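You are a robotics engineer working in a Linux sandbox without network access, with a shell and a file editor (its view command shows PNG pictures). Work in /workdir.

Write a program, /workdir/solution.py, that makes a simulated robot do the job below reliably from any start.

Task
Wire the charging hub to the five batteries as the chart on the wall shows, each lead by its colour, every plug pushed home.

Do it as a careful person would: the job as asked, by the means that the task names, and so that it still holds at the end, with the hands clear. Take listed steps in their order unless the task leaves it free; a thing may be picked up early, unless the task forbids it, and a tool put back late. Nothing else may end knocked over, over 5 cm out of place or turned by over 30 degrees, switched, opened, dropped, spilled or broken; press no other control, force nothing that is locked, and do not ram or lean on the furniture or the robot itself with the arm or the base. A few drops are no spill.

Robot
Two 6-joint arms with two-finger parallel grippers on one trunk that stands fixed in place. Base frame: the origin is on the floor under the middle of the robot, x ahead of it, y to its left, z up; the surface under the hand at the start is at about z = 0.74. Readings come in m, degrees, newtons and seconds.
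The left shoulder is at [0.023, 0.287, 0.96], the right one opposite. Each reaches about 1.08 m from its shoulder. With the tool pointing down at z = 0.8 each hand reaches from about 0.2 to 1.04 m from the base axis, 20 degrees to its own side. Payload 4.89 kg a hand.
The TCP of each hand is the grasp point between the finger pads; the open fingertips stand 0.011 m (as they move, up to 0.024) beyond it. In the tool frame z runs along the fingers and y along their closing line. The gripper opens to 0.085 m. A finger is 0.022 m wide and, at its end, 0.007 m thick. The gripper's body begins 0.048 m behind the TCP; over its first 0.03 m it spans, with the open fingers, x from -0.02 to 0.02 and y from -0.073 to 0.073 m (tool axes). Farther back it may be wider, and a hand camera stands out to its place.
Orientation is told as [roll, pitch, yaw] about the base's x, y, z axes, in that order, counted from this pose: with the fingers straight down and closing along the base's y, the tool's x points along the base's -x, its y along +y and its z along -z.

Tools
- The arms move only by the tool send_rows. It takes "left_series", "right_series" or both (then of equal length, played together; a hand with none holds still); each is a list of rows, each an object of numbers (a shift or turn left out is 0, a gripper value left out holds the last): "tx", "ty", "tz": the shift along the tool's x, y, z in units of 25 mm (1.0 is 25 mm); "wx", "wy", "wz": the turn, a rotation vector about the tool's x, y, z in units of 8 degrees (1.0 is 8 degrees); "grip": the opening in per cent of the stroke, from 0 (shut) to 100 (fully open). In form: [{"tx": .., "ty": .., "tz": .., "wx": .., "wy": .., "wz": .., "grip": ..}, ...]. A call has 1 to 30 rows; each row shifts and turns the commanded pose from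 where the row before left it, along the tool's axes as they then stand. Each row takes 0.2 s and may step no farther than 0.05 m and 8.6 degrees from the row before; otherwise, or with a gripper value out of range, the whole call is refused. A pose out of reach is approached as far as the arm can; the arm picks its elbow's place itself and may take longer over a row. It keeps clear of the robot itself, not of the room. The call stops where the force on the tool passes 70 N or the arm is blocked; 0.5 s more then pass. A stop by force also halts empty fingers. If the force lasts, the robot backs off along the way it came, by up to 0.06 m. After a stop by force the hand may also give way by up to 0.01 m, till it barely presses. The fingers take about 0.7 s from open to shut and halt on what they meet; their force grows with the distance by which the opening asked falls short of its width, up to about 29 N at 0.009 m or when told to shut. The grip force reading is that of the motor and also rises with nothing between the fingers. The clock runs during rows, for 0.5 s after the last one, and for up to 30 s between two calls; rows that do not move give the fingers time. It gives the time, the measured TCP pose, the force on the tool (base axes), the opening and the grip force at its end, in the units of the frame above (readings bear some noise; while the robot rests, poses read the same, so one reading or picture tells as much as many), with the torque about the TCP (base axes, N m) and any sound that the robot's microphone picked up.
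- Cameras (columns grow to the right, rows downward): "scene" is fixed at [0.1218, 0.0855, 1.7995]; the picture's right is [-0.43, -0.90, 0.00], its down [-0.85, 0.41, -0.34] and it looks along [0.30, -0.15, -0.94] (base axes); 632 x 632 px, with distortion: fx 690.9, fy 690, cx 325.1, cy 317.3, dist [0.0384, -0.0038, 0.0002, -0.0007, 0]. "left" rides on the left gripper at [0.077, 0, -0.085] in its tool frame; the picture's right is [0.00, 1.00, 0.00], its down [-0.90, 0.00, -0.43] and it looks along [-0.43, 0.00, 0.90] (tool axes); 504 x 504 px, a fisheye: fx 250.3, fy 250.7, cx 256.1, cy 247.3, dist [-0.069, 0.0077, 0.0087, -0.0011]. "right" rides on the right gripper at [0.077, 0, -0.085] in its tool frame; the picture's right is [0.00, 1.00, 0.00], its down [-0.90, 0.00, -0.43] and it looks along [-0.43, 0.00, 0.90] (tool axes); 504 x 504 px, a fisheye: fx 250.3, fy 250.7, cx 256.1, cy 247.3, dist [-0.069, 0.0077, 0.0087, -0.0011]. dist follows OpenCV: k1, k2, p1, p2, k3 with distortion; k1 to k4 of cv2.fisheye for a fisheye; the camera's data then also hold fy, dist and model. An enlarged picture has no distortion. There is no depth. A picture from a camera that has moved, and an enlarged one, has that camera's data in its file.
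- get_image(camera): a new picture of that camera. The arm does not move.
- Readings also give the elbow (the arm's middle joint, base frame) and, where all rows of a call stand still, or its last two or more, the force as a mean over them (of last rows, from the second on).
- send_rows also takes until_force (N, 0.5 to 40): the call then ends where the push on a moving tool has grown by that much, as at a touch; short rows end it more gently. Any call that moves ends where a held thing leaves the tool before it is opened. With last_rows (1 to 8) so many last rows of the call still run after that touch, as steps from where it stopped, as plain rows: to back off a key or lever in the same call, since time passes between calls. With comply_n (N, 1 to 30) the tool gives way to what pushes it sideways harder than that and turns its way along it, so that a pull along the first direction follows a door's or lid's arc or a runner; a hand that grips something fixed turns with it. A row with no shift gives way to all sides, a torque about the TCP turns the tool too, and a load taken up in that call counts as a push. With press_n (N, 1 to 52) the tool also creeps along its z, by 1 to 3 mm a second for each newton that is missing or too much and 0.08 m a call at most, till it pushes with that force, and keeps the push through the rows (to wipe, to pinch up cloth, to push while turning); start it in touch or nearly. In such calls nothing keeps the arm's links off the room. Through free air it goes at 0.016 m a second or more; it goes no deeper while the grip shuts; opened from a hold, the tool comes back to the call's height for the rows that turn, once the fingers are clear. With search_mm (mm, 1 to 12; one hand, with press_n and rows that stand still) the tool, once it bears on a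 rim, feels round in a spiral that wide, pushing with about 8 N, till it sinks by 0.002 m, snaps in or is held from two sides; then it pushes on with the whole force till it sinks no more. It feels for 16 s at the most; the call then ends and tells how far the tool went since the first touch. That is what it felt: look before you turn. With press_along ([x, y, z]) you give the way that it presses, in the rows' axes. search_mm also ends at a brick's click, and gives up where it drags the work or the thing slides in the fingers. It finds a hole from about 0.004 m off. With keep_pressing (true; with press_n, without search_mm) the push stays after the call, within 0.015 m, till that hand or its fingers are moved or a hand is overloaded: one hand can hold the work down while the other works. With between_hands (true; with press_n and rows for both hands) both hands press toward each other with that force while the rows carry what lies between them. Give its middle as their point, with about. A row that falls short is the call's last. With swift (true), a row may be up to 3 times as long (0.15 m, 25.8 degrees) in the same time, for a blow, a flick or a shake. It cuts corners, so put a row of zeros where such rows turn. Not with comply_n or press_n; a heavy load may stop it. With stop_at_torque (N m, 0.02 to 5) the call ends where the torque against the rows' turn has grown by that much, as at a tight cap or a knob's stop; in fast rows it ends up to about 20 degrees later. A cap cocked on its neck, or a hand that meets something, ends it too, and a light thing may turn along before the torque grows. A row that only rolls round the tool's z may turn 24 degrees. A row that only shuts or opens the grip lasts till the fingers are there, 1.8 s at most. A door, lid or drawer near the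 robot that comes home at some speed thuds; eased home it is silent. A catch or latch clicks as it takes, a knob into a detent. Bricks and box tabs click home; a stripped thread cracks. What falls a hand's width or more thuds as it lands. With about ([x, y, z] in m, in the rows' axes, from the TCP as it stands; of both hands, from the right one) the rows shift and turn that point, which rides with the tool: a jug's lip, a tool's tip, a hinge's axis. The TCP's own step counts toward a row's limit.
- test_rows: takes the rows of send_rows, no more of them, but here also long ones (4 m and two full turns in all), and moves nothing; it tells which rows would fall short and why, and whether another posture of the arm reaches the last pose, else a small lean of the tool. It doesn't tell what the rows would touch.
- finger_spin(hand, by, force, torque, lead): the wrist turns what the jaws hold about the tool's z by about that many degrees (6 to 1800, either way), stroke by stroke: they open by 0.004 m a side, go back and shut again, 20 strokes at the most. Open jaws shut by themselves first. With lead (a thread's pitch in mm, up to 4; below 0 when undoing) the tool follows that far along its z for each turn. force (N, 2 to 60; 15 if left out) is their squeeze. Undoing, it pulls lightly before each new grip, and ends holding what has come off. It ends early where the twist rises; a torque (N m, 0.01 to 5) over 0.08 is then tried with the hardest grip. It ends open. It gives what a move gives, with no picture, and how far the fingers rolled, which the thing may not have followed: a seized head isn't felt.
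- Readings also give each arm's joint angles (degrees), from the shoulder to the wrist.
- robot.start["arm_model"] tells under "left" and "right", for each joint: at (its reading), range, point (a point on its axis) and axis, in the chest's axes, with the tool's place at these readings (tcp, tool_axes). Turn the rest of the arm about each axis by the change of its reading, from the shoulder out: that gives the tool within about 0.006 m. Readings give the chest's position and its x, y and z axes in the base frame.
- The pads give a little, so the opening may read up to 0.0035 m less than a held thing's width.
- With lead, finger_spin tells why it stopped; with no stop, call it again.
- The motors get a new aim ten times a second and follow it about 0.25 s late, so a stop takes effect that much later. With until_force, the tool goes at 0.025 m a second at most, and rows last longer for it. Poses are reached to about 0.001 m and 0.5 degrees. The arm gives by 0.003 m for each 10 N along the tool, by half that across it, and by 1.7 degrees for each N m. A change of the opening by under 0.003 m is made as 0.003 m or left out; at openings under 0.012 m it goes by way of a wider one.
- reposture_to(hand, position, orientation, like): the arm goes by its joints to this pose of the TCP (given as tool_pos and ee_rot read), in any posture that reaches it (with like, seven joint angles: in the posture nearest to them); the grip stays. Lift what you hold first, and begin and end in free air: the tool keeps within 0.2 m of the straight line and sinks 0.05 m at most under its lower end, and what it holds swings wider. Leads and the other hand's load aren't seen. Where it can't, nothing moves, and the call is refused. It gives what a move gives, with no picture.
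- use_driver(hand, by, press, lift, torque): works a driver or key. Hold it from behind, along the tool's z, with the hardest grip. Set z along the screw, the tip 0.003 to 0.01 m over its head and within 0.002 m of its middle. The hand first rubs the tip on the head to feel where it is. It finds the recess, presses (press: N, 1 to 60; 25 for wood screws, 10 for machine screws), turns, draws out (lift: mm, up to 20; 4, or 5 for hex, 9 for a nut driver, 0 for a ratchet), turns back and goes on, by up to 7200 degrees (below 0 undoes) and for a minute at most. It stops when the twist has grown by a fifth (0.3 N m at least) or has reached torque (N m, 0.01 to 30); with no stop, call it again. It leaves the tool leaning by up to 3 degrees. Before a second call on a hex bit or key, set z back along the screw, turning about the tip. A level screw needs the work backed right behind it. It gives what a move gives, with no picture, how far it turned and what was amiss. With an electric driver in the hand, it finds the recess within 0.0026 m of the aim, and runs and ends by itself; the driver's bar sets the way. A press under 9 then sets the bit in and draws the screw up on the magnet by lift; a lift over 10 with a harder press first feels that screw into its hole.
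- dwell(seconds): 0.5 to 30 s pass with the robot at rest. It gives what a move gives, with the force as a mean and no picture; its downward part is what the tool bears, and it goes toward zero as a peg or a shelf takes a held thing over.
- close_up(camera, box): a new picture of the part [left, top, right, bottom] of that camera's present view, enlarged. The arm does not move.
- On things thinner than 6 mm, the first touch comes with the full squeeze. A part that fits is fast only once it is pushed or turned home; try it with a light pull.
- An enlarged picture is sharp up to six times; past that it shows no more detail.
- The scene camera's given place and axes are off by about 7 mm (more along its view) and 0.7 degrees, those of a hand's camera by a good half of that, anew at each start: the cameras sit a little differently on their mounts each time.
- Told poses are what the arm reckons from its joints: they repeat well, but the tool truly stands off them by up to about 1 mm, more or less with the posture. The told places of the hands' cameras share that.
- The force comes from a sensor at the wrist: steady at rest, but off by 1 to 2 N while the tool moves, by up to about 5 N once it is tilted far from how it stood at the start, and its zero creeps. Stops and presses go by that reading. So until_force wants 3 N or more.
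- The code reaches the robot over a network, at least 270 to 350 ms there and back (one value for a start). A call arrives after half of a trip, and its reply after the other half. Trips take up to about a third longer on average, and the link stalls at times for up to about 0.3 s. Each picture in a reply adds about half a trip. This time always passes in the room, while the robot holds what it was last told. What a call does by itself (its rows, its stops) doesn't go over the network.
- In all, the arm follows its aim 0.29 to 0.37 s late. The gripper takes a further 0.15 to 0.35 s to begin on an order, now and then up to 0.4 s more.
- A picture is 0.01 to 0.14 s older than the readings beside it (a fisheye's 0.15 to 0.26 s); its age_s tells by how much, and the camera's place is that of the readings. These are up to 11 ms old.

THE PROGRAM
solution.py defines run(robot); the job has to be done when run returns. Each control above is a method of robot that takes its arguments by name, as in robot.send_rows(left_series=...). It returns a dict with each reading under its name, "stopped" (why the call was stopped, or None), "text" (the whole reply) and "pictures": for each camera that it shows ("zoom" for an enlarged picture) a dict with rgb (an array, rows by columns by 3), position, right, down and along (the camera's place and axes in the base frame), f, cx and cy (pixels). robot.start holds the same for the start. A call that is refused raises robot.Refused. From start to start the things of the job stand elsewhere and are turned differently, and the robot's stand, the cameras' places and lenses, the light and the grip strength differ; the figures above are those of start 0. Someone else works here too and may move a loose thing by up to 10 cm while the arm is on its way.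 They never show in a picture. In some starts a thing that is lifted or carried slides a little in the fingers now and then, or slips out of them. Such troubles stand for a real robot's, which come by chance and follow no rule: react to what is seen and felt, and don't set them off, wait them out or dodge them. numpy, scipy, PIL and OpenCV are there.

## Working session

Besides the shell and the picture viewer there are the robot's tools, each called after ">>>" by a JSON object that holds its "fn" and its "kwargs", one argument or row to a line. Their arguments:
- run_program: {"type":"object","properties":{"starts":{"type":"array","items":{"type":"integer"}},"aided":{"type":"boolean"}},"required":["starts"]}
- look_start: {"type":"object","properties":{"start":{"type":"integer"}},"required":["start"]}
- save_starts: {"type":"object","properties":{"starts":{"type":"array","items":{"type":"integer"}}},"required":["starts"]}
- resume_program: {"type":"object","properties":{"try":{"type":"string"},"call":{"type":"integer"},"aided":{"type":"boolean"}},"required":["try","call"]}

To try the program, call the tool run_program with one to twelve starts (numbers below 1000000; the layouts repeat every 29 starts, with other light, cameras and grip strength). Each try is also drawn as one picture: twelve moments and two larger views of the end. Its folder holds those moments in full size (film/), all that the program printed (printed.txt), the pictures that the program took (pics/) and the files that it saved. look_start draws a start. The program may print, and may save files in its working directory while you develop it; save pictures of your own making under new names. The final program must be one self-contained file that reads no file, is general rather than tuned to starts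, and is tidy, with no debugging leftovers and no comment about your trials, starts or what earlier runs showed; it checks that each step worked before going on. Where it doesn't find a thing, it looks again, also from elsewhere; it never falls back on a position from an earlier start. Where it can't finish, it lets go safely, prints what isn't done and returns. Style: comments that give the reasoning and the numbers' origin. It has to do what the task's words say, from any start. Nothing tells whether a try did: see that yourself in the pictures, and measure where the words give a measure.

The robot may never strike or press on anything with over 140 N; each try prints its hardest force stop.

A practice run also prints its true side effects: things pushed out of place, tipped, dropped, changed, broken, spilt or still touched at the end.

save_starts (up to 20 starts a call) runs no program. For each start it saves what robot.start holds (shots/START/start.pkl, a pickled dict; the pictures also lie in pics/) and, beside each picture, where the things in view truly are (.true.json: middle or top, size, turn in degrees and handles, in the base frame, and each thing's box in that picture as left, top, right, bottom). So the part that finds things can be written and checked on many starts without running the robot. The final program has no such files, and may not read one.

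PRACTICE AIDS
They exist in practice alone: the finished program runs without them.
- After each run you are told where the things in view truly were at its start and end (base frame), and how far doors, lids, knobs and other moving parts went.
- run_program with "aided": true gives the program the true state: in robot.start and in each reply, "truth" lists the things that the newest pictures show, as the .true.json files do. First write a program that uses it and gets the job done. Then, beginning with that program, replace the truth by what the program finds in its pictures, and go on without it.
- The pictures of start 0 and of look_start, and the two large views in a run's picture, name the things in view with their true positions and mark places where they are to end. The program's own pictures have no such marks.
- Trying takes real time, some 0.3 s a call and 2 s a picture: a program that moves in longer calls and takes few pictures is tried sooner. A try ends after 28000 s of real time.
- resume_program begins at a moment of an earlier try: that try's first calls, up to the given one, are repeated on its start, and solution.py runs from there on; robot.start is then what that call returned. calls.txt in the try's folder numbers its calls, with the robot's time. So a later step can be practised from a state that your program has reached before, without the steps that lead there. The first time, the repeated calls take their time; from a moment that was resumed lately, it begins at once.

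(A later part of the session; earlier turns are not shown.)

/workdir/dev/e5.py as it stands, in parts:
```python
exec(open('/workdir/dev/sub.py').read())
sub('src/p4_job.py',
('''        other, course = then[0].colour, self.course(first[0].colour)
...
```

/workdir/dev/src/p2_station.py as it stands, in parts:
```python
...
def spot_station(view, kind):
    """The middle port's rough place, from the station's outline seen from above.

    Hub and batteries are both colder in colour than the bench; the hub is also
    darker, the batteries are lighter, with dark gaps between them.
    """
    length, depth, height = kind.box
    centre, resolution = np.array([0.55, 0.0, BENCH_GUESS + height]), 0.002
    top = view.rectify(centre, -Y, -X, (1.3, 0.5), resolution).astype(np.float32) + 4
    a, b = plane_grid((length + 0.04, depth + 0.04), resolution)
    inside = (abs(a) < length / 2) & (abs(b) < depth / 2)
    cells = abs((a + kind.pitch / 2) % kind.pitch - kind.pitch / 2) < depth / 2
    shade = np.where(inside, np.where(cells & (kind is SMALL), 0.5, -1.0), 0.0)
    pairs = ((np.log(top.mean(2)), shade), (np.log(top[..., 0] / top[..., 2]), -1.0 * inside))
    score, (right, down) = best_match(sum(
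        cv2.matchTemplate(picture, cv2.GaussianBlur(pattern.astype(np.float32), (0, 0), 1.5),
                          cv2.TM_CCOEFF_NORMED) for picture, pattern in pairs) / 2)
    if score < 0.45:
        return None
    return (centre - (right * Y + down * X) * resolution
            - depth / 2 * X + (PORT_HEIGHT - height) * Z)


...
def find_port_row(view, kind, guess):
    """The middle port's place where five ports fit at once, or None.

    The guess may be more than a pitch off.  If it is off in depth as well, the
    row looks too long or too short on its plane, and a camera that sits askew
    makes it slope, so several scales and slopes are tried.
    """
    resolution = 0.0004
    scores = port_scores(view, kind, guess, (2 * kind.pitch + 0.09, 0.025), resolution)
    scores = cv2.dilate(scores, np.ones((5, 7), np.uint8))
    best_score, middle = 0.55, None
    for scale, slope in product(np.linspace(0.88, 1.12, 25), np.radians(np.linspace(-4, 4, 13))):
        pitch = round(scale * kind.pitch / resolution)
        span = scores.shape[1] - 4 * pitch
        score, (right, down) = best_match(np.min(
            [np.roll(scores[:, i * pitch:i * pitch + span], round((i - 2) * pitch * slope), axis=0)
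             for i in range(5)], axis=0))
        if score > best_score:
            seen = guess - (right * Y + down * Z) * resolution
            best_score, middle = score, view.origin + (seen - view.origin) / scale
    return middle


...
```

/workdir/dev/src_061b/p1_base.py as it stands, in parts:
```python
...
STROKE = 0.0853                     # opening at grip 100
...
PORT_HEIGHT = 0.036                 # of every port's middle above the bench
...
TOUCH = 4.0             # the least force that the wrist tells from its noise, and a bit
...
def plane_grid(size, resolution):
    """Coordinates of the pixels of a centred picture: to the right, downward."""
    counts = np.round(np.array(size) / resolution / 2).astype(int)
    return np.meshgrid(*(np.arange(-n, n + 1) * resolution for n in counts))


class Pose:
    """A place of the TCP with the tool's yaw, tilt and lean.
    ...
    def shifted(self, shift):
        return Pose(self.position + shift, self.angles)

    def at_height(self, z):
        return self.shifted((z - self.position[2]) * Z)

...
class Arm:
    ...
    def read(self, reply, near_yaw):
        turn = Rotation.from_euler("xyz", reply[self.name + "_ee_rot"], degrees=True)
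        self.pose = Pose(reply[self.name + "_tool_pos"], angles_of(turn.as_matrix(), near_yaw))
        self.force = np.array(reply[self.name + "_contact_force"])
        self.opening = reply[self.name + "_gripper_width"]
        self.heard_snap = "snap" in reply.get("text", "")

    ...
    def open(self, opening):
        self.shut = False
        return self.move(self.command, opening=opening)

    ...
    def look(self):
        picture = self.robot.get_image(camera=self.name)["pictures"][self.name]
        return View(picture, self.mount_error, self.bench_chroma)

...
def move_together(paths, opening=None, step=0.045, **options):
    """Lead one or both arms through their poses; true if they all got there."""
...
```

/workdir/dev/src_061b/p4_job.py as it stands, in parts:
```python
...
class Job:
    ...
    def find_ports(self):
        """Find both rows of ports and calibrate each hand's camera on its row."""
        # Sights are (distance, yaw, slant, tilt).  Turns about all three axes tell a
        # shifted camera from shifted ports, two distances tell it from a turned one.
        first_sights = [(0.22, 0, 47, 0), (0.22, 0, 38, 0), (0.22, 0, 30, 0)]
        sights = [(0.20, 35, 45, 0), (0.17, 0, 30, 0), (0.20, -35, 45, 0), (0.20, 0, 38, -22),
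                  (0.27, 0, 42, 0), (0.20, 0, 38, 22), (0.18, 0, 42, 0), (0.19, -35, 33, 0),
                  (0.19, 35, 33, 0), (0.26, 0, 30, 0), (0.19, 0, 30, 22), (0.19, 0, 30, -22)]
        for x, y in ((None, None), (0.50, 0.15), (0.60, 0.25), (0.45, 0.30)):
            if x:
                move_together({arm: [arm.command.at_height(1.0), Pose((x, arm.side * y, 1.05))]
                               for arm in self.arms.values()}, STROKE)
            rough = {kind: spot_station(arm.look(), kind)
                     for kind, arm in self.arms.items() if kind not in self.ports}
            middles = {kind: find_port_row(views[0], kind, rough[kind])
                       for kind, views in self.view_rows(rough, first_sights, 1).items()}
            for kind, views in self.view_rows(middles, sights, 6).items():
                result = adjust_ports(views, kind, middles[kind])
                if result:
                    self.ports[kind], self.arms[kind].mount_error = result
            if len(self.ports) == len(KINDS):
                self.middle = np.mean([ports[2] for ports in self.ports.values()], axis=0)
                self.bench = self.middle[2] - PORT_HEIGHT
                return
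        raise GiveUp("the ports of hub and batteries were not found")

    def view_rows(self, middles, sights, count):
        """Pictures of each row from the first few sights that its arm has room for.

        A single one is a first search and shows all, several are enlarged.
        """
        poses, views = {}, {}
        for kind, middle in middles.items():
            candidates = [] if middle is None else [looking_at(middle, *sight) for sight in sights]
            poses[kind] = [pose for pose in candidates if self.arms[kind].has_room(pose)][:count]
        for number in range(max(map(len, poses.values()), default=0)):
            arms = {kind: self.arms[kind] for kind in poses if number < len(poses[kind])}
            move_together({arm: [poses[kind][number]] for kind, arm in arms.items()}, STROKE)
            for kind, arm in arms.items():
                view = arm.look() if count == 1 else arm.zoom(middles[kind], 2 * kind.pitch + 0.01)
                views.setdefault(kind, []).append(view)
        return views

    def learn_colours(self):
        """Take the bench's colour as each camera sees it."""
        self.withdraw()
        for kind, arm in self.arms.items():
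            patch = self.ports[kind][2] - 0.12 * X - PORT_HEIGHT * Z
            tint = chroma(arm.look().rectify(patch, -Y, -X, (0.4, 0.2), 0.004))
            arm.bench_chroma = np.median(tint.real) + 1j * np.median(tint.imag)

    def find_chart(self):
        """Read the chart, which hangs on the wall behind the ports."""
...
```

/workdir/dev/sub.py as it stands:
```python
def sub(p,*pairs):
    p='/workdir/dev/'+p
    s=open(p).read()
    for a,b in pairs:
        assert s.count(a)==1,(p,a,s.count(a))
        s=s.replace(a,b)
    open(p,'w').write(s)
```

```bash
cd /workdir/dev; python - <<'E'
exec(open('/workdir/dev/sub.py').read())
sub('src/p2_station.py',
('''    darker, the batteries are lighter, with dark gaps between them.
    """''','''    darker, the batteries are lighter, with dark gaps between them.  More or less
    of their fronts shows too, so the pattern has no margin on that side.
    """'''),
('''    a, b = plane_grid((length + 0.04, depth + 0.04), resolution)
    inside = (abs(a) < length / 2) & (abs(b) < depth / 2)
''','''    a, b = plane_grid((length + 0.04, depth + 0.02), resolution)
    inside = (abs(a) < length / 2) & (b > 0.01 - depth / 2)
'''),
('''            - depth / 2 * X + (PORT_HEIGHT - height) * Z)''','''            - (depth / 2 + 0.01) * X + (PORT_HEIGHT - height) * Z)'''),
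('(2 * kind.pitch + 0.09, 0.025), resolution)','(2 * kind.pitch + 0.11, 0.035), resolution)'),
('product(np.linspace(0.88, 1.12, 25), np.radians','product(np.linspace(0.82, 1.18, 37), np.radians'))
sub('src/p4_job.py',
('''        for x, y in ((None, None), (0.50, 0.15), (0.60, 0.25), (0.45, 0.30)):
            if x:
                move_together({arm: [arm.command.at_height(1.0), Pose((x, arm.side * y, 1.05))]
                               for arm in self.arms.values()}, STROKE)
            rough = {kind: spot_station(arm.look(), kind)
                     for kind, arm in self.arms.items() if kind not in self.ports}
            middles = {kind: find_port_row(views[0], kind, rough[kind])
                       for kind, views in self.view_rows(rough, first_sights, 1).items()}
            for kind, views in self.view_rows(middles, sights, 6).items():
''','''        # The wall's place isn't known yet, so no lookout lies nearer to it than the start.
        lookouts = ((0, 0, 0), (-0.01, 0.08, 0.05), (-0.01, -0.08, 0.05), (-0.05, 0, 0.08))
        starts = {arm: arm.pose for arm in self.arms.values()}
        for attempt, shift in enumerate(lookouts):
            if attempt:
                move_together({arm: [arm.command.at_height(start.position[2]), start.shifted(shift)]
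                               for arm, start in starts.items()}, STROKE)
            rough = {kind: spot_station(arm.look(), kind)
                     for kind, arm in self.arms.items() if kind not in self.ports}
            first_views = self.view_rows(rough, first_sights[attempt:] + first_sights, 1)
            middles = {kind: find_port_row(views[0], kind, rough[kind])
                       for kind, views in first_views.items()}
            for kind, views in self.view_rows(middles, sights, 6 + 2 * attempt).items():
'''),
('''        A single one is a first search and shows all, several are enlarged.
        """
''','''        A single one is a first search.  It shows all, and since the row may be
        elsewhere, the hands feel their way there.  Several are enlarged.
        """
        care = {"until_force": 3 * TOUCH} if count == 1 else {}
'''),
('''            move_together({arm: [poses[kind][number]] for kind, arm in arms.items()}, STROKE)
''','''            move_together({arm: [poses[kind][number]] for kind, arm in arms.items()}, STROKE,
                          **care)
'''))
E
(python calstress.py 0 0 061 056 054 053 052 > /tmp/c00.txt 2>&1 &  python calstress.py 0 1 061 056 054 053 052 > /tmp/c01.txt 2>&1; wait); cat /tmp/c0?.txt | grep -c OK; grep -h FAIL /tmp/c0?.txt;  grep -h "start243\|start209" /tmp/c0?.txt
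(python calstress.py 1.5 0 061 056 054 053 052 > /tmp/c10.txt 2>&1 &  python calstress.py 1.5 1 061 056 054 053 052 > /tmp/c11.txt 2>&1; wait); cat /tmp/c1?.txt | grep -c OK; grep -h FAIL /tmp/c1?.txt
```

```text
108
061_start243 small spot 0.82 row [0.98 1.02 1.33] adj [0] FAIL 0.7s
053_start209 small spot 0.70 row [0.98 0.94 0.  ] adj [0] FAIL 1.0s
061_start243 wide spot 0.93 row [ 0.91  1.01 -0.67] adj [ 6.   30.    0.56  0.14] OK [0.442  0.0451 0.7768] [-4.  4. -1.] [-5.  5. -0.] [-6.5  2.4  6.8] [-0.13  0.29 -0.21] 0.7s
061_start243 small spot 0.82 row [0.98 1.02 1.33] adj [0] FAIL 0.7s
053_start209 wide spot 0.93 row [ 0.92  1.01 -0.67] adj [ 6.e+00  3.e+01  6.e-01 -1.e-02] OK [ 0.5417 -0.0044  0.7763] [-1.  2. -0.] [-3.  2.  0.] [-1.1  2.1  5.3] [ 0.38 -0.13 -0.07] 1.1s
053_start209 small spot 0.70 row [0.98 0.94 0.  ] adj [0] FAIL 1.0s
108
061_start243 small spot 0.82 row [0.98 0.99 0.  ] adj [0] FAIL 0.6s
053_start209 small spot 0.69 row [0.98 0.94 0.  ] adj [0] FAIL 0.9s
```

```bash
cd /workdir/dev; cat dbg0.py | head -40; tail -50 src/p4_job.py; cat > exp_look.py <<'E'

_adjust = adjust_ports
_n = Counter()
def adjust_ports(views, kind, middle):
    result = _adjust(views, kind, middle)
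    _n[kind] += 1
    print(kind.name, _n[kind], len(views), None if not result else (result[0][2].round(4), (result[1]*1000).round(1)))
    return result if _n[kind] > 3 else None

def run(robot):
    job = Job(robot)
    job.find_ports(); job.learn_colours(); job.find_chart()
    print({(c, k.name): n for (c, k), n in job.chart.items()})
E
cd ..; dev/build.sh dev/exp_look.py
```

```text
# ======================= DEBUG (development only) =======================
import pickle as _pk, time as _time
np.set_printoptions(precision=4,suppress=True,linewidth=220)
_N=[0]; _T0=_time.time(); _TRUTH={}
def keep(tag,view,**kw):
    _N[0]+=1; name=f'v{_N[0]:03d}_{tag}'
    _pk.dump(dict(picture=view.picture,truth=dict(_TRUTH),**kw),open(name+'.pkl','wb'))
    cv2.imwrite(name+'.jpg',view.rgb[...,::-1]); return name
class Spy:
    def __init__(s,robot): s.r=robot; s.start=robot.start; s.Refused=robot.Refused; s.n=0; s.t=0; s.last=None
    def __getattr__(s,name):
        f=getattr(s.r,name)
        def g(**kw):
            r=f(**kw); s.n+=1; s.t=r.get('t',s.t); s.last=r
            if r.get('truth') is not None and name in('get_image','close_up'):
                _TRUTH.clear(); _TRUTH.update({t['name']:t for t in r['truth']})
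            if r.get('stopped') and 'changed by as much' not in r['stopped']: print(f'   [call {s.n} t {s.t}] STOPPED',r['stopped'])
            h=[l for l in r.get('text','').split('\n') if l.startswith('heard')]
            if h: print(f'   [call {s.n} t {s.t}]',h)
            return r
        return g
                                     not any(self.top.crowding(plug))))
        if sum(self.arms[plug.kind].side * plug.middle[1] for plug in plugs) < HANDS_APART + 0.1:
            del plugs[1:]
        failed = []
        for arm, held, plug in self.pick_up(plugs):
            if not self.plug_in(arm, held):
                arm.move(self.raised(arm.command))
                failed.append((arm, held, plug))
        for grip in failed:
            self.put_down(*grip)

    def wire(self):
        self.find_ports()
        self.learn_colours()
        self.find_chart()
        for _ in range(len(self.chart) * MAX_TRIES):
            loose = self.loose_plugs()
            if loose:
                self.work_on(loose)
                continue
            believed = set(self.plugged)
            if self.inspect():
                return
            short = [plug for key, plug in self.short.items() if self.tries[key] < MAX_TRIES]
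            if short:
                self.plug_in_again(short[0])
            elif believed <= self.plugged:
                break
        raise GiveUp("some plugs could not be found, gripped or pushed home")

    def stand_clear(self):
        """End with open hands, well above everything."""
        for arm in self.arms.values():
            if arm.shut:
                self.lower(arm)
                self.let_go(arm, arm.opening + 2 * GRIP_PLAY)
        if self.middle is not None:
            self.withdraw()


def run(robot):
    job = Job(robot)
    try:
        job.wire()
    except (GiveUp, robot.Refused) as reason:
        print(f"Stopped early: {reason}.")
        for colour, kind in ((colour, kind) for colour in COLOURS for kind in KINDS):
            if (colour, kind) not in job.plugged - job.short.keys():
                print(f"Not done: the {colour} lead's {kind.name} plug is not home in its port.")
    job.stand_clear()
```

>>> {"fn": "run_program", "kwargs": {
  "starts": [243,209,155,178],
  "aided": true
}}

```text
start 243: the program ran to its end; ended at 214 s after 136 calls; force stops 0; side effects: none; picture: runs/062_start243/film.png
truly, at the start (base frame, m): red lead middle [0.431, -0.148, 0.742]; red wide plug middle [0.431, 0.126, 0.744], turned 0.0 degrees; red small plug middle [0.433, -0.422, 0.744], turned -180.0 degrees; blue lead middle [0.319, -0.063, 0.742]; blue wide plug middle [0.326, 0.212, 0.744], turned -2.0 degrees; blue small plug middle [0.312, -0.336, 0.744], turned 178.0 degrees; yellow lead middle [0.356, -0.13, 0.742]; yellow wide plug middle [0.351, 0.144, 0.744], turned 2.0 degrees; yellow small plug middle [0.35, -0.404, 0.744], turned 176.0 degrees; green lead middle [0.38, -0.196, 0.742]; green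 wide plug middle [0.395, 0.079, 0.744], turned -3.0 degrees; green small plug middle [0.365, -0.469, 0.744], turned 177.0 degrees; orange lead middle [0.236, -0.073, 0.742]; orange wide plug middle [0.214, 0.2, 0.744], turned 5.0 degrees; orange small plug middle [0.259, -0.346, 0.744], turned -175.0 degrees
truly, at the end (base frame, m): red lead middle [0.431, -0.148, 0.742]; red wide plug middle [0.431, 0.126, 0.744], turned 0.0 degrees; red small plug middle [0.433, -0.422, 0.744], turned -180.0 degrees; blue lead middle [0.319, -0.063, 0.742]; blue wide plug middle [0.326, 0.212, 0.744], turned -2.0 degrees; blue small plug middle [0.312, -0.336, 0.744], turned 178.0 degrees; yellow lead middle [0.356, -0.13, 0.742]; yellow wide plug middle [0.351, 0.144, 0.744], turned 2.0 degrees; yellow small plug middle [0.35, -0.404, 0.744], turned 176.0 degrees; green lead middle [0.38, -0.196, 0.742]; green wide plug middle [0.395, 0.079, 0.744], turned -3.0 degrees; green small plug middle [0.365, -0.469, 0.744], turned 177.0 degrees; orange lead middle [0.236, -0.073, 0.742]; orange wide plug middle [0.214, 0.2, 0.744], turned 5.0 degrees; orange small plug middle [0.259, -0.346, 0.744], turned -175.0 degrees
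wide 1 6 (array([0.442 , 0.0449, 0.7768]), array([-6. ,  2.5,  6.8, -1.6,  1.3, -0.6]))
small 1 6 (array([ 0.4409, -0.267 ,  0.7752]), array([-1. , -2.1,  4.2,  9.8,  2.5, 20.4]))
wide 2 8 (array([0.4422, 0.045 , 0.7768]), array([-6.4,  2.4,  6.9, -2.8,  4.3, -4.8]))
small 2 8 (array([ 0.4407, -0.2671,  0.7751]), array([-1.2, -3.5,  4. ,  2.8,  3. , 20.4]))
wide 3 10 (array([0.4425, 0.0448, 0.7766]), array([-5.8,  2.3,  7.1, -3.6,  0.1, -0.8]))
small 3 10 (array([ 0.4409, -0.2671,  0.7749]), array([-1.3, -3.1,  4.3,  5.4,  3.9, 19.4]))
wide 4 12 (array([0.4424, 0.0449, 0.7771]), array([-5.9,  2.6,  6.8, -3.3,  1.2, -2.7]))
small 4 11 (array([ 0.4408, -0.267 ,  0.7754]), array([-0.9, -2.8,  4.1,  5.9,  2.8, 19.7]))
{('red', 'wide'): 0, ('blue', 'wide'): 1, ('yellow', 'wide'): 2, ('green', 'wide'): 3, ('orange', 'wide'): 4, ('blue', 'small'): 0, ('green', 'small'): 1, ('red', 'small'): 2, ('orange', 'small'): 3, ('yellow', 'small'): 4}

start 209: the program ran to its end; ended at 192 s after 137 calls; force stops 0; side effects: none; picture: runs/062_start209/film.png
truly, at the start (base frame, m): red lead middle [0.499, -0.106, 0.742]; red wide plug middle [0.499, 0.168, 0.744], turned 0.0 degrees; red small plug middle [0.498, -0.38, 0.744], turned 180.0 degrees; blue lead middle [0.314, -0.269, 0.742]; blue wide plug middle [0.341, 0.001, 0.744], turned -13.0 degrees; blue small plug middle [0.323, -0.542, 0.744], turned -178.0 degrees; yellow lead middle [0.445, -0.149, 0.742]; yellow wide plug middle [0.459, 0.125, 0.744], turned -3.0 degrees; yellow small plug middle [0.431, -0.422, 0.744], turned 177.0 degrees; green lead middle [0.337, -0.179, 0.744]; green wide plug middle [0.313, 0.085, 0.744], turned -15.0 degrees; green small plug middle [0.348,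 -0.446, 0.744], turned -177.0 degrees; orange lead middle [0.364, -0.072, 0.742]; orange wide plug middle [0.375, 0.202, 0.744], turned -2.0 degrees; orange small plug middle [0.353, -0.345, 0.744], turned 178.0 degrees
truly, at the end (base frame, m): red lead middle [0.499, -0.106, 0.742]; red wide plug middle [0.499, 0.168, 0.744], turned 0.0 degrees; red small plug middle [0.498, -0.38, 0.744], turned 180.0 degrees; blue lead middle [0.314, -0.269, 0.742]; blue wide plug middle [0.341, 0.001, 0.744], turned -13.0 degrees; blue small plug middle [0.323, -0.542, 0.744], turned -178.0 degrees; yellow lead middle [0.445, -0.149, 0.742]; yellow wide plug middle [0.459, 0.125, 0.744], turned -3.0 degrees; yellow small plug middle [0.431, -0.422, 0.744], turned 177.0 degrees; green lead middle [0.337, -0.179, 0.744]; green wide plug middle [0.313, 0.085, 0.744], turned -15.0 degrees; green small plug middle [0.348, -0.446, 0.744], turned -177.0 degrees; orange lead middle [0.364, -0.072, 0.742]; orange wide plug middle [0.375, 0.202, 0.744], turned -2.0 degrees; orange small plug middle [0.353, -0.345, 0.744], turned 178.0 degrees
wide 1 6 (array([ 0.5419, -0.0045,  0.7764]), array([-1.1,  1.7,  5.2,  3.7, -3.5, -0. ]))
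small 1 6 (array([ 0.5427, -0.3153,  0.7755]), array([ 1.9,  2.2, -8.2,  1. ,  2.3, -1.1]))
wide 2 8 (array([ 0.542 , -0.0049,  0.777 ]), array([-2.1,  2.4,  4.8,  4.6, -0. , -1.5]))
small 2 8 (array([ 0.5423, -0.3155,  0.7753]), array([ 1.9,  1.8, -8.4,  1. ,  0.8,  0.9]))
wide 3 10 (array([ 0.5417, -0.0044,  0.7764]), array([-1. ,  1.8,  5.2,  5.4, -3.6,  0.5]))
small 3 10 (array([ 0.5421, -0.3155,  0.7754]), array([ 1.3,  1.8, -8.5,  1.8,  3.8, -2.2]))
wide 4 12 (array([ 0.5417, -0.0046,  0.7768]), array([-0.9,  1.9,  4.8,  4.4, -5. ,  3. ]))
small 4 12 (array([ 0.5422, -0.3153,  0.7755]), array([ 1.6,  2. , -8.6,  1.3,  3. , -1.7]))
{('red', 'wide'): 0, ('blue', 'wide'): 1, ('yellow', 'wide'): 2, ('green', 'wide'): 3, ('orange', 'wide'): 4, ('blue', 'small'): 0, ('green', 'small'): 1, ('red', 'small'): 2, ('orange', 'small'): 3, ('yellow', 'small'): 4}

start 155: the program ran to its end; ended at 206 s after 136 calls; force stops 0; side effects: none; picture: runs/062_start155/film.png
truly, at the start (base frame, m): red lead middle [0.362, -0.107, 0.743]; red wide plug middle [0.324, 0.164, 0.744], turned 8.0 degrees; red small plug middle [0.4, -0.377, 0.744], turned -172.0 degrees; blue lead middle [0.259, -0.279, 0.742]; blue wide plug middle [0.225, -0.013, 0.744], turned -3.0 degrees; blue small plug middle [0.299, -0.546, 0.744], turned -174.0 degrees; yellow lead middle [0.367, -0.187, 0.742]; yellow wide plug middle [0.356, 0.087, 0.744], turned 3.0 degrees; yellow small plug middle [0.379, -0.46, 0.744], turned -178.0 degrees; green lead middle [0.274, -0.2, 0.743]; green wide plug middle [0.29, 0.073, 0.745], turned 5.0 degrees; green small plug middle [0.246, -0.472, 0.744], turned 175.0 degrees; orange lead middle [0.289, -0.036, 0.743]; orange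 wide plug middle [0.319, 0.236, 0.744], turned -8.0 degrees; orange small plug middle [0.271, -0.309, 0.747], turned -178.0 degrees
truly, at the end (base frame, m): red lead middle [0.362, -0.107, 0.743]; red wide plug middle [0.324, 0.164, 0.744], turned 8.0 degrees; red small plug middle [0.4, -0.377, 0.744], turned -172.0 degrees; blue lead middle [0.259, -0.279, 0.742]; blue wide plug middle [0.225, -0.013, 0.744], turned -3.0 degrees; blue small plug middle [0.299, -0.546, 0.744], turned -174.0 degrees; yellow lead middle [0.367, -0.187, 0.742]; yellow wide plug middle [0.356, 0.087, 0.744], turned 3.0 degrees; yellow small plug middle [0.379, -0.46, 0.744], turned -178.0 degrees; green lead middle [0.274, -0.2, 0.743]; green wide plug middle [0.29, 0.073, 0.745], turned 5.0 degrees; green small plug middle [0.246, -0.472, 0.744], turned 175.0 degrees; orange lead middle [0.289, -0.036, 0.743]; orange wide plug middle [0.319, 0.236, 0.744], turned -8.0 degrees; orange small plug middle [0.271, -0.309, 0.747], turned -178.0 degrees
wide 1 6 (array([ 0.4408, -0.0043,  0.7767]), array([-0.4, -0.8,  8.1, -4.1,  3.9,  0.1]))
small 1 6 (array([ 0.4421, -0.3136,  0.7757]), array([-1.9, -0.9, -2.7, -0.8, -6.9,  5.9]))
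wide 2 8 (array([ 0.4407, -0.0041,  0.7762]), array([-0.4, -0.9,  8.2, -2.8,  5.4, -1.6]))
small 2 8 (array([ 0.4423, -0.3135,  0.7755]), array([-2.9, -0.5, -2.6,  1.4, -1.5,  0.3]))
wide 3 10 (array([ 0.4409, -0.0042,  0.7766]), array([-0.3, -1.3,  8.1, -7.1,  4.2, -1.8]))
small 3 10 (array([ 0.4422, -0.3134,  0.7756]), array([-2.5, -0.4, -2.6,  1.6, -2.7,  0.6]))
wide 4 12 (array([ 0.4408, -0.0044,  0.7761]), array([-0.6, -0.9,  8.5, -3. ,  4.6, -0.5]))
small 4 11 (array([ 0.442 , -0.3134,  0.7758]), array([-2.2, -0.6, -2.8,  1. , -4.6,  3.3]))
{('red', 'wide'): 0, ('blue', 'wide'): 1, ('yellow', 'wide'): 2, ('green', 'wide'): 3, ('orange', 'wide'): 4, ('blue', 'small'): 0, ('green', 'small'): 1, ('red', 'small'): 2, ('orange', 'small'): 3, ('yellow', 'small'): 4}

start 178: the program ran to its end; ended at 194 s after 137 calls; force stops 0; side effects: none; picture: runs/062_start178/film.png
truly, at the start (base frame, m): red lead middle [0.563, 0.052, 0.742]; red wide plug middle [0.577, 0.326, 0.744], turned -5.0 degrees; red small plug middle [0.542, -0.221, 0.744], turned 177.0 degrees; blue lead middle [0.5, -0.195, 0.742]; blue wide plug middle [0.537, 0.077, 0.745], turned -7.0 degrees; blue small plug middle [0.454, -0.464, 0.744], turned 170.0 degrees; yellow lead middle [0.521, -0.053, 0.743]; yellow wide plug middle [0.505, 0.22, 0.744], turned 1.0 degrees; yellow small plug middle [0.536, -0.325, 0.744], turned -179.0 degrees; green lead middle [0.511, -0.06, 0.744]; green wide plug middle [0.53, 0.212, 0.744], turned -6.0 degrees; green small plug middle [0.481, -0.329, 0.747], turned -180.0 degrees; orange lead middle [0.425, -0.002, 0.742]; orange wide plug middle [0.428, 0.272, 0.744], turned 0.0 degrees; orange small plug middle [0.423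, -0.276, 0.744], turned 180.0 degrees
truly, at the end (base frame, m): red lead middle [0.563, 0.052, 0.742]; red wide plug middle [0.577, 0.326, 0.744], turned -5.0 degrees; red small plug middle [0.542, -0.221, 0.744], turned 177.0 degrees; blue lead middle [0.5, -0.195, 0.742]; blue wide plug middle [0.537, 0.077, 0.745], turned -7.0 degrees; blue small plug middle [0.454, -0.464, 0.744], turned 170.0 degrees; yellow lead middle [0.521, -0.053, 0.743]; yellow wide plug middle [0.505, 0.22, 0.744], turned 1.0 degrees; yellow small plug middle [0.536, -0.325, 0.744], turned -179.0 degrees; green lead middle [0.511, -0.06, 0.744]; green wide plug middle [0.53, 0.212, 0.744], turned -6.0 degrees; green small plug middle [0.481, -0.329, 0.747], turned -180.0 degrees; orange lead middle [0.425, -0.002, 0.742]; orange wide plug middle [0.428, 0.272, 0.744], turned 0.0 degrees; orange small plug middle [0.423, -0.276, 0.744], turned 180.0 degrees
wide 1 6 (array([0.5911, 0.096 , 0.7774]), array([-0.7,  1.2, -2.2, -2.2, -0. , 10.2]))
small 1 6 (array([ 0.5931, -0.2156,  0.7747]), array([ 1.9,  1.2, -1.7,  7.6,  4.5,  5.2]))
wide 2 8 (array([0.5908, 0.0961, 0.7777]), array([-0.3,  1.5, -2.5, -1.1, -1.8,  9.2]))
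small 2 8 (array([ 0.5932, -0.2155,  0.7748]), array([ 1.6,  0.8, -1.8,  5.6,  6.3,  1.9]))
wide 3 10 (array([0.591 , 0.0961, 0.7771]), array([-0.4,  1.4, -2.1,  0.4, -0.4,  8.3]))
small 3 10 (array([ 0.5931, -0.2159,  0.7746]), array([ 1.8,  0.3, -1.8,  3.8,  3.2,  6.2]))
wide 4 12 (array([0.591 , 0.0964, 0.7775]), array([-0. ,  1.3, -2.3, -1.8, -1.6,  8.6]))
small 4 12 (array([ 0.593 , -0.2155,  0.7748]), array([ 1.8,  0.5, -2. ,  4.6,  5.5,  3.1]))
{('red', 'wide'): 0, ('blue', 'wide'): 1, ('yellow', 'wide'): 2, ('green', 'wide'): 3, ('orange', 'wide'): 4, ('blue', 'small'): 0, ('green', 'small'): 1, ('red', 'small'): 2, ('orange', 'small'): 3, ('yellow', 'small'): 4}
```

```bash
cd /workdir; sed -n 335,700p dev/src/p4_job.py
```

```text
            point = plug.middle + 0.001 * along * plug.axes[:, 0]
            opening = plug.kind.width + 2 * GRIP_PLAY + 0.0005 * abs(skew)
            clutter = top.cut_out(obstacles, top.shows_at(point), yaw,
                                  (2 * PAD_HALF_WIDTH, opening + 2 * PAD_THICKNESS)).mean()
            if clutter < 0.15 and abs(yaw) < 160:       # one cord covers about 0.1
                height = OVER_CORD if clutter > 0.02 else 0.002
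                holds += [(round(25 * clutter), hold) for hold in self.holds_at(
                    self.arms_for(point)[0], point, [yaw], slants, opening, height)]
        return [hold for _, hold in sorted(holds, key=itemgetter(0))]

    def presses(self, plug, top=None):
        """Holds with the fingertips on top of a plug that lies near the ports or the trunk.

        Turned this way the hand is narrow enough to come within 20.5 mm of them.
        """
        way, distance = self.way_out(plug.middle)
        if way is None or plug.on_its_side:
            return []
        points = [plug.middle + along * plug.axes[:, 0] - min(0.004, distance - 0.0205) * way
                  for along in (0.0, -0.008, 0.008)]
        return [hold for arm in self.arms_for(plug.middle) for point in points
                for hold in self.holds_at(arm, point, [0], [(0, 0)], 0.006, BODY_THICKNESS)]

    def way_out(self, point):
        """The way from the ports or the trunk, if a point is near them, and its distance."""
        to_face, to_trunk = self.distance_to_face(point), point[0] - TRUNK_FRONT
        if to_trunk < NEAR_TRUNK:
            return X, to_trunk
        return -X if to_face < NEAR_FACE else None, to_face

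    def distance_to_face(self, point):
        """From a point to the nearer of hub and batteries, if it lies before one."""
        return min([ports[2][0] - point[0] for kind, ports in self.ports.items()
                    if abs(point[1] - ports[2][1]) < kind.box[0] / 2 + 0.035], default=1.0)

    def harm(self, first, then):
        """How much harder it makes the work to wire one lead before another.

        Each is given as its loose plugs.  The weights only rank the reasons.
        """
        colour, other = first[0].colour, then[0].colour
        course = self.course(colour)
        # A later lead has to come up round the earlier ones.  So those go first that have
        # little slack or are half done, unless they make no headway.
        harm = (6 * max(0.0, np.ptp(self.course(other)[:, 1]) - np.ptp(course[:, 1]))
                + 4 * any((other, kind) in self.plugged for kind in KINDS)
                + max(0, *(self.tries[plug.key] - MAX_TRIES // 3 for plug in first)))
        for plug in then:
            # It may get buried, which is worst near the ports.
            near = self.distance_to_face(plug.middle) < NEAR_FACE + 0.015
            harm += (5 if near else 2) * covering(course, plug.ahead(-GRIP_PLACE))
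            # Its cord may have to go round the other's plug, and near the ports it levers that out.
            port, own = self.seated((colour, plug.kind)).front, self.seated(plug.key).front
            side = self.arms[plug.kind].side
            wraps = side * own[1] < side * port[1] < side * plug.middle[1]
            harm += (1 + wraps) * np.interp((port - plug.middle)[0], (0.04, 0.14), (1.5, 0))
        for plug in first:      # the other lead may lie on top, or where the fingers must go
            blocked, *cords = self.top.crowding(plug, other)
            covered_at = self.top.covered_at(plug, then)
            harm += (np.interp(covered_at, (0.05, 0.15, CORD_LENGTH, 1), (2.5, 0.6, 0.6, 0))
                     + 3 * blocked + 0.7 * any(cords))
        return harm

    def next_lead(self, loose):
        """The loose plugs of the lead that begins the least harmful order of leads."""
        leads = {plug.colour: [end for end in loose if end.colour == plug.colour] for plug in loose}
        harms = {(a, b): self.harm(leads[a], leads[b]) for a, b in permutations(leads, 2)}
        best = min(permutations(leads),
                   key=lambda order: sum(harms[pair] for pair in combinations(order, 2)))
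        return leads[best[0]]

    def drawbacks(self, plug, places):
        """How bad each of these places on the bench would be for the plug."""
        foreign, pixel = self.top.foreign(plug.colour), self.top.resolution
        clutter = cv2.GaussianBlur(foreign, (0, 0), 0.014 / pixel)
        to_plugs = pixel * cv2.distanceTransform(
            (self.top.thick(foreign) == 0).astype(np.uint8), cv2.DIST_L2, 5)
        clutter += 8 * (0.04 - to_plugs).clip(0)        # leave room for the fingers
        arm = self.arms[plug.kind]
        upright, tilted = (np.array([arm.has_room(Pose(place + ahead * X)) for place in places])
                           for ahead in (-0.015, 0.02))
        to_face = np.array([self.distance_to_face(place) for place in places])
        to_edge = places[:, 0] - self.middle[0] + BENCH_DEPTH
        # Of the leads to come, it has to evade above all those that would cover it where it is.
        covers = sum(covering(course, places)
                     * (0.3 + 0.5 * covering(course, plug.ahead(-GRIP_PLACE)))
                     for course in map(self.course, self.leads_to_come(plug)))
        return (4 * self.top.sample(clutter, places) + covers
                + 0.1 * ~upright + 2 * ~(upright | tilted)
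                + 30 * (NEAR_FACE + 0.02 - to_face).clip(0) + 30 * (0.05 - to_edge).clip(0))

    def free_places(self, plug):
        """Places on the bench where the plug would be easy to grip, the best first.

        A cord that is fixed at its other end twists as it loops, and so rolls
        the plug over; drawn nearly straight, it turns the plug back.
        """
        x, y = np.meshgrid(self.middle[0] - np.arange(0.085, 0.21, 0.015),
                           self.middle[1] + np.arange(-0.42, 0.42, 0.015))
        level = np.full(x.size, self.bench + BODY_THICKNESS / 2)
        places = np.column_stack([x.ravel(), y.ravel(), level])
        costs = self.drawbacks(plug, places) + np.linalg.norm(places - plug.middle, axis=1)
        for end in self.loose:
            if end.key == other_end(plug.key):      # neither loop the cord nor drag that end along
                span = np.linalg.norm(places - end.tail, axis=1) / CORD_LENGTH
                costs += 2 * (0.86 - span).clip(0) + 2.5 * (span - 1.04).clip(0)
        anchor = self.anchor(plug.key)
        if anchor is not None:
            span = np.linalg.norm(places - anchor, axis=1) / CORD_LENGTH
            costs += (3.0 if abs(plug.roll) > 12 else 0.7) * (0.86 - span).clip(0)
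            costs[span > 0.92] = np.inf
        return places[np.argsort(costs)][:np.isfinite(costs).sum()]

    # Moving

    def raised(self, pose):
        return pose.at_height(max(pose.position[2], self.bench + TRAVEL_HEIGHT))

    def hover(self, pose):
        """Above a pose, where neither fingers nor trunk hide what lies at it from the camera."""
        yaw, _, lean = pose.angles
        pose = pose.shifted(0.0018 * max(-lean, 0) * turned(yaw)[:, 0])
        return self.raised(pose.shifted(max(TRUNK_FRONT - pose.point(CAMERA_PLACE)[0], 0) * X))

    def across(self, arm, goal):
        """The path from where a hand is, up to travel height and on to a pose."""
        start = self.raised(arm.command)
        return start, *arm.detour(start, goal), goal

    def withdraw(self, back=0.07, out=0.12, height=0.23):
        """Lift both hands clear, to where each sees its half of the bench."""
        paths = {}
        for kind, arm in self.arms.items():
            x, y, _ = self.ports[kind][2]
            lookout = Pose((x - back, y + arm.side * out, self.bench + height))
            if arm.command.gap(lookout) > 0.01:
                paths[arm] = self.across(arm, lookout)
        if paths:
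            move_together(paths)

    def make_room(self, arm, pose):
        """Send the other hand outward if this one is to come too near it."""
        other = next(other for other in self.arms.values() if other is not arm)
        lack = HANDS_APART - other.side * (other.command.position[1] - pose.position[1])
        if lack > 0.02:
            goal = other.off_shoulder(other.command.shifted(lack * other.side * Y))
            other.move(*other.detour(other.command, goal), goal)

    def go_over(self, arm, pose, opening):
        """Take an empty hand to travel height over a pose, if it can go down there."""
        self.make_room(arm, pose)
        path = self.across(arm, self.hover(pose))
        return arm.can_reach(*path, self.raised(pose), pose) and arm.move(*path, opening=opening)

    def approach(self, plug, find_holds):
        """Bring a hand over a plug: (hold, plug and bench as seen from there), or None.

        The hand goes down only on a plug that it has just seen from above, for
        the survey is coarse and someone may have moved the plug since.
        """
        def is_under_hand(hold):
            return hold.arm is arm and arm.command.gap(self.hover(hold.pose)) < 0.03

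        arm, top = None, None
        for looks in range(4):
            holds = find_holds(plug, top)[:10]
            if looks > 1:       # don't waver between holds that each look best from the other
                holds.sort(key=is_under_hand, reverse=True)
            for hold in holds:
                if is_under_hand(hold):
                    if arm.can_reach(self.raised(hold.pose), hold.pose):
                        if abs(arm.opening - hold.opening) > 0.002:
                            arm.open(hold.opening)
                        return hold, plug, top
                    continue
                if arm not in (None, hold.arm):
                    self.withdraw()
                if self.go_over(*hold):
                    arm = hold.arm
                    break
            else:
                return None
            plug, top = self.examine(arm, plug)
            if plug is None:
                return None
        return None

    def touch_down(self, arm, pose, beyond=0.004):
        """Go down to a pose by feel; gives how far above it the fingers met something."""
        down = pose.axes[:, 2]
        if not arm.move(self.raised(pose), pose.shifted(-0.03 * down), pose.shifted(-0.016 * down)):
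            return np.inf
        arm.move(pose.shifted(beyond * down), step=0.0018, until_force=TOUCH)
        return arm.pose.position[2] - pose.position[2]

    @staticmethod
    def seize(arm, plug):
        """Shut the fingers on a plug, unless something else has got between them.

        They first go only to the plug's width, where a cord beside it is felt.
        The full squeeze would crush that cord and shoot the plug out.  A plug that
        turns between the pads loses touch for a moment, which ends the call early.
        """
        width = plug.width_between(arm.pose.angles[1])
        if any(arm.open(width) for _ in range(3)) and arm.opening < width + 0.001:
            arm.close()

    def lower(self, arm):
        """Bring what the fingers hold down by feel, so that it can't fall when they open."""
        if arm.holds(2 * CORD_RADIUS):
            arm.move(arm.command.at_height(self.bench + FINGERTIP - 0.004),
                     step=0.0018, until_force=TOUCH)

    def let_go(self, arm, opening):
        """Open no wider than that, so as not to touch a neighbour, and leave upward."""
        arm.open(opening)
        clear = arm.command.shifted(-0.02 * arm.command.axes[:, 2])
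        arm.move(clear, self.raised(clear))

    def way_up(self, arm, plug):
        """The path that lifts a gripped plug to travel height.

        Backing off slackens the cord and draws the blade from under other leads.
        Lifted right under plugs that sit in their ports, the cord would lever them
        out; so it is first drawn away to where their cords have come down.
        """
        clear, way = arm.command.shifted(-0.02 * arm.command.axes[:, 2]), turned(plug.heading)[:, 0]
        others_in = any(colour != plug.colour for colour, _ in self.plugged)
        room = self.room_behind(plug)
        lack = others_in * np.clip(0.12 - (self.middle - plug.middle)[0], 0.0, room)
        for out, back in product((lack, lack / 2, 0.0), (0.05, 0.015)):
            near, low, far = (clear.shifted(-distance * way - shift * X)
                              for distance, shift in ((0.015, 0), (0.015, out), (back, out)))
            if (back - 0.015) * way[0] <= room - out and all(
                    self.clearance(pose, arm.opening) > 0.002 and arm.has_room(pose)
                    for pose in (near, low, far)):
                return near, low, self.raised(far)
        return clear, clear, self.raised(clear)

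    def carry(self, arm, held, goal):
        """Take a held plug over the top to a pose; true if the hand got there."""
        self.make_room(arm, goal)
        start, over = self.raised(arm.command), self.raised(goal)
        if not arm.can_reach(start, over, goal):
            return False
        anchor = self.anchor(held.key)
        if anchor is None or np.linalg.norm(goal.position - anchor) < 0.7 * CORD_LENGTH:
            return arm.move(start, over, goal, goal)
        # Little slack is left: go the last 0.1 m by feel, in case the cord is caught.
        way = start.position - over.position
        near = over.shifted(min(0.1, np.linalg.norm(way)) * unit(way))
        return arm.move(start, near) and arm.move(over, goal, goal, until_force=12)

    # Handling loose plugs

    def take(self, plug):
        """Grip a plug where it lies, fit for plugging in; gives it as it was seen, or None."""
        found = self.approach(plug, self.grips)
        self.misses[plug.key] += 1 if found else 2      # without a hold a second try is no use
        if not found:
            return None
        (arm, pose, opening), plug, top = found
        height, upright = self.touch_down(arm, pose), not pose.angles[1:].any()
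        if height < 0.002 and not (upright and any(top.crowding(plug))):
            self.seize(arm, plug)
        if height < 0.0055 and upright and not arm.shut:
            # Upright fingers can pass over a cord and take the plug by its upper half.
            arm.move(pose.shifted(max(height, OVER_CORD) * Z), opening=opening)
            self.seize(arm, plug)
        if arm.holds(plug.kind.width):
            self.misses[plug.key] = 0
            return plug
        self.let_go(arm, opening)
        return None

    def pick_up(self, plugs):
        """Lift one or both ends of a lead: (arm, plug as held at ORIGIN, as it lay) for each.

        With an end in each hand, neither gets dragged or twisted over while the
        other is plugged in.  The hands carry them in step, to keep the cord slack.
        """
        taken = {}
        for plug in plugs:
            seen = self.take(plug)
            if not seen:
                for arm in taken:
                    self.let_go(arm, arm.opening + 2 * GRIP_PLAY)
                return []
            taken[self.arms[seen.kind]] = seen
        grips = [(arm, gripped(plug, arm), plug) for arm, plug in taken.items()]
        paths = {arm: self.way_up(arm, plug) for arm, plug in taken.items()}
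        if len(grips) == 2:
            place = self.seated(plugs[0].key).tail
            for arm, held, _ in grips:
                paths[arm] += self.raised(holding(held, place, 0.0)),
                place = place - arm.side * HANDS_APART * Y
        if not move_together(paths):
            # Go on with one plug at most, so that the hands can't pull against each other.
            grips.sort(key=lambda grip: not grip[0].holds(BODY_THICKNESS))
            for grip in grips[1:]:
                self.put_down(*grip)
            del grips[1:]
        return grips

    def layings(self, arm, held, plug):
        """Poses that lay a held plug on a free place, pointing away from its other end."""
        anchor = self.anchor(plug.key)
        for place in self.free_places(plug):
            heading = plug.heading if anchor is None else heading_of(place - anchor)
            heading = np.clip(heading, -120, 120)       # well within the last joint's range
            front = place + BODY_LENGTH / 2 * turned(heading)[:, 0]
            poses = [holding(held, front, heading, held.roll + tilt) for tilt in (0, 12, -12)]
            yield from islice((pose for pose in poses if arm.has_room(pose)
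                               and self.clearance(pose, 0.03) > 0.004), 1)

    def put_down(self, arm, held, plug):
        """Lay a held plug on a free place, or else back where it lay."""
        back = holding(held, plug.front, plug.heading, held.roll)
        for pose in (*islice(self.layings(arm, held, plug), 8), back):
            if not arm.holds(2 * CORD_RADIUS) or self.carry(arm, held, pose.shifted(0.018 * Z)):
                break
        self.lower(arm)
        opening = max(arm.opening, held.kind.width) + 2 * GRIP_PLAY
        if held.on_its_side and arm.holds(BODY_THICKNESS):
            self.tip_over(arm, opening, side=(-1) ** self.moves[plug.key])
        self.let_go(arm, opening)

    def tip_over(self, arm, opening, side):
        """Lay a plug flat that stands on its side between the fingers.

        A fingertip sweeps across, just higher than a flat plug.  The cord's twist
        may turn the plug back, so a second try should go to the other side.
        """
        arm.open(opening)
        start = standing_on(self.bench + BODY_THICKNESS + 0.0012, arm.command.position,
                            arm.command.angles, opening)
        end = start.shifted(side * 0.026 * turned(start.angles[0])[:, 1])
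        if self.clearance(end, opening) > 0.002:
            arm.move(start, end, step=0.004)

    def move_aside(self, plug):
        """Pinch a plug anyhow and lay it on a free place."""
        found = self.approach(plug, self.pinches)
        if not found:
            return False
        (arm, pose, opening), plug, _ = found
        if self.touch_down(arm, pose, beyond=0.0) < 0.003:
            self.seize(arm, plug)
        if not arm.holds(BODY_THICKNESS):
            self.let_go(arm, opening)
            return False
        held = gripped(plug, arm)
        arm.move(*self.way_up(arm, plug))
        self.put_down(arm, held, plug)
        return True

    def drag_out(self, plug):
        """Draw a plug away from the ports or the trunk under the fingertips.

        They grip its top only a little better than the bench grips its underside.
        So they go slowly, and stop before they can have slipped to within 5 mm of
        its edge, where they would roll it over.
        """
        found = self.approach(plug, self.presses)
        if found:
            (arm, pose, _), plug, _ = found
```

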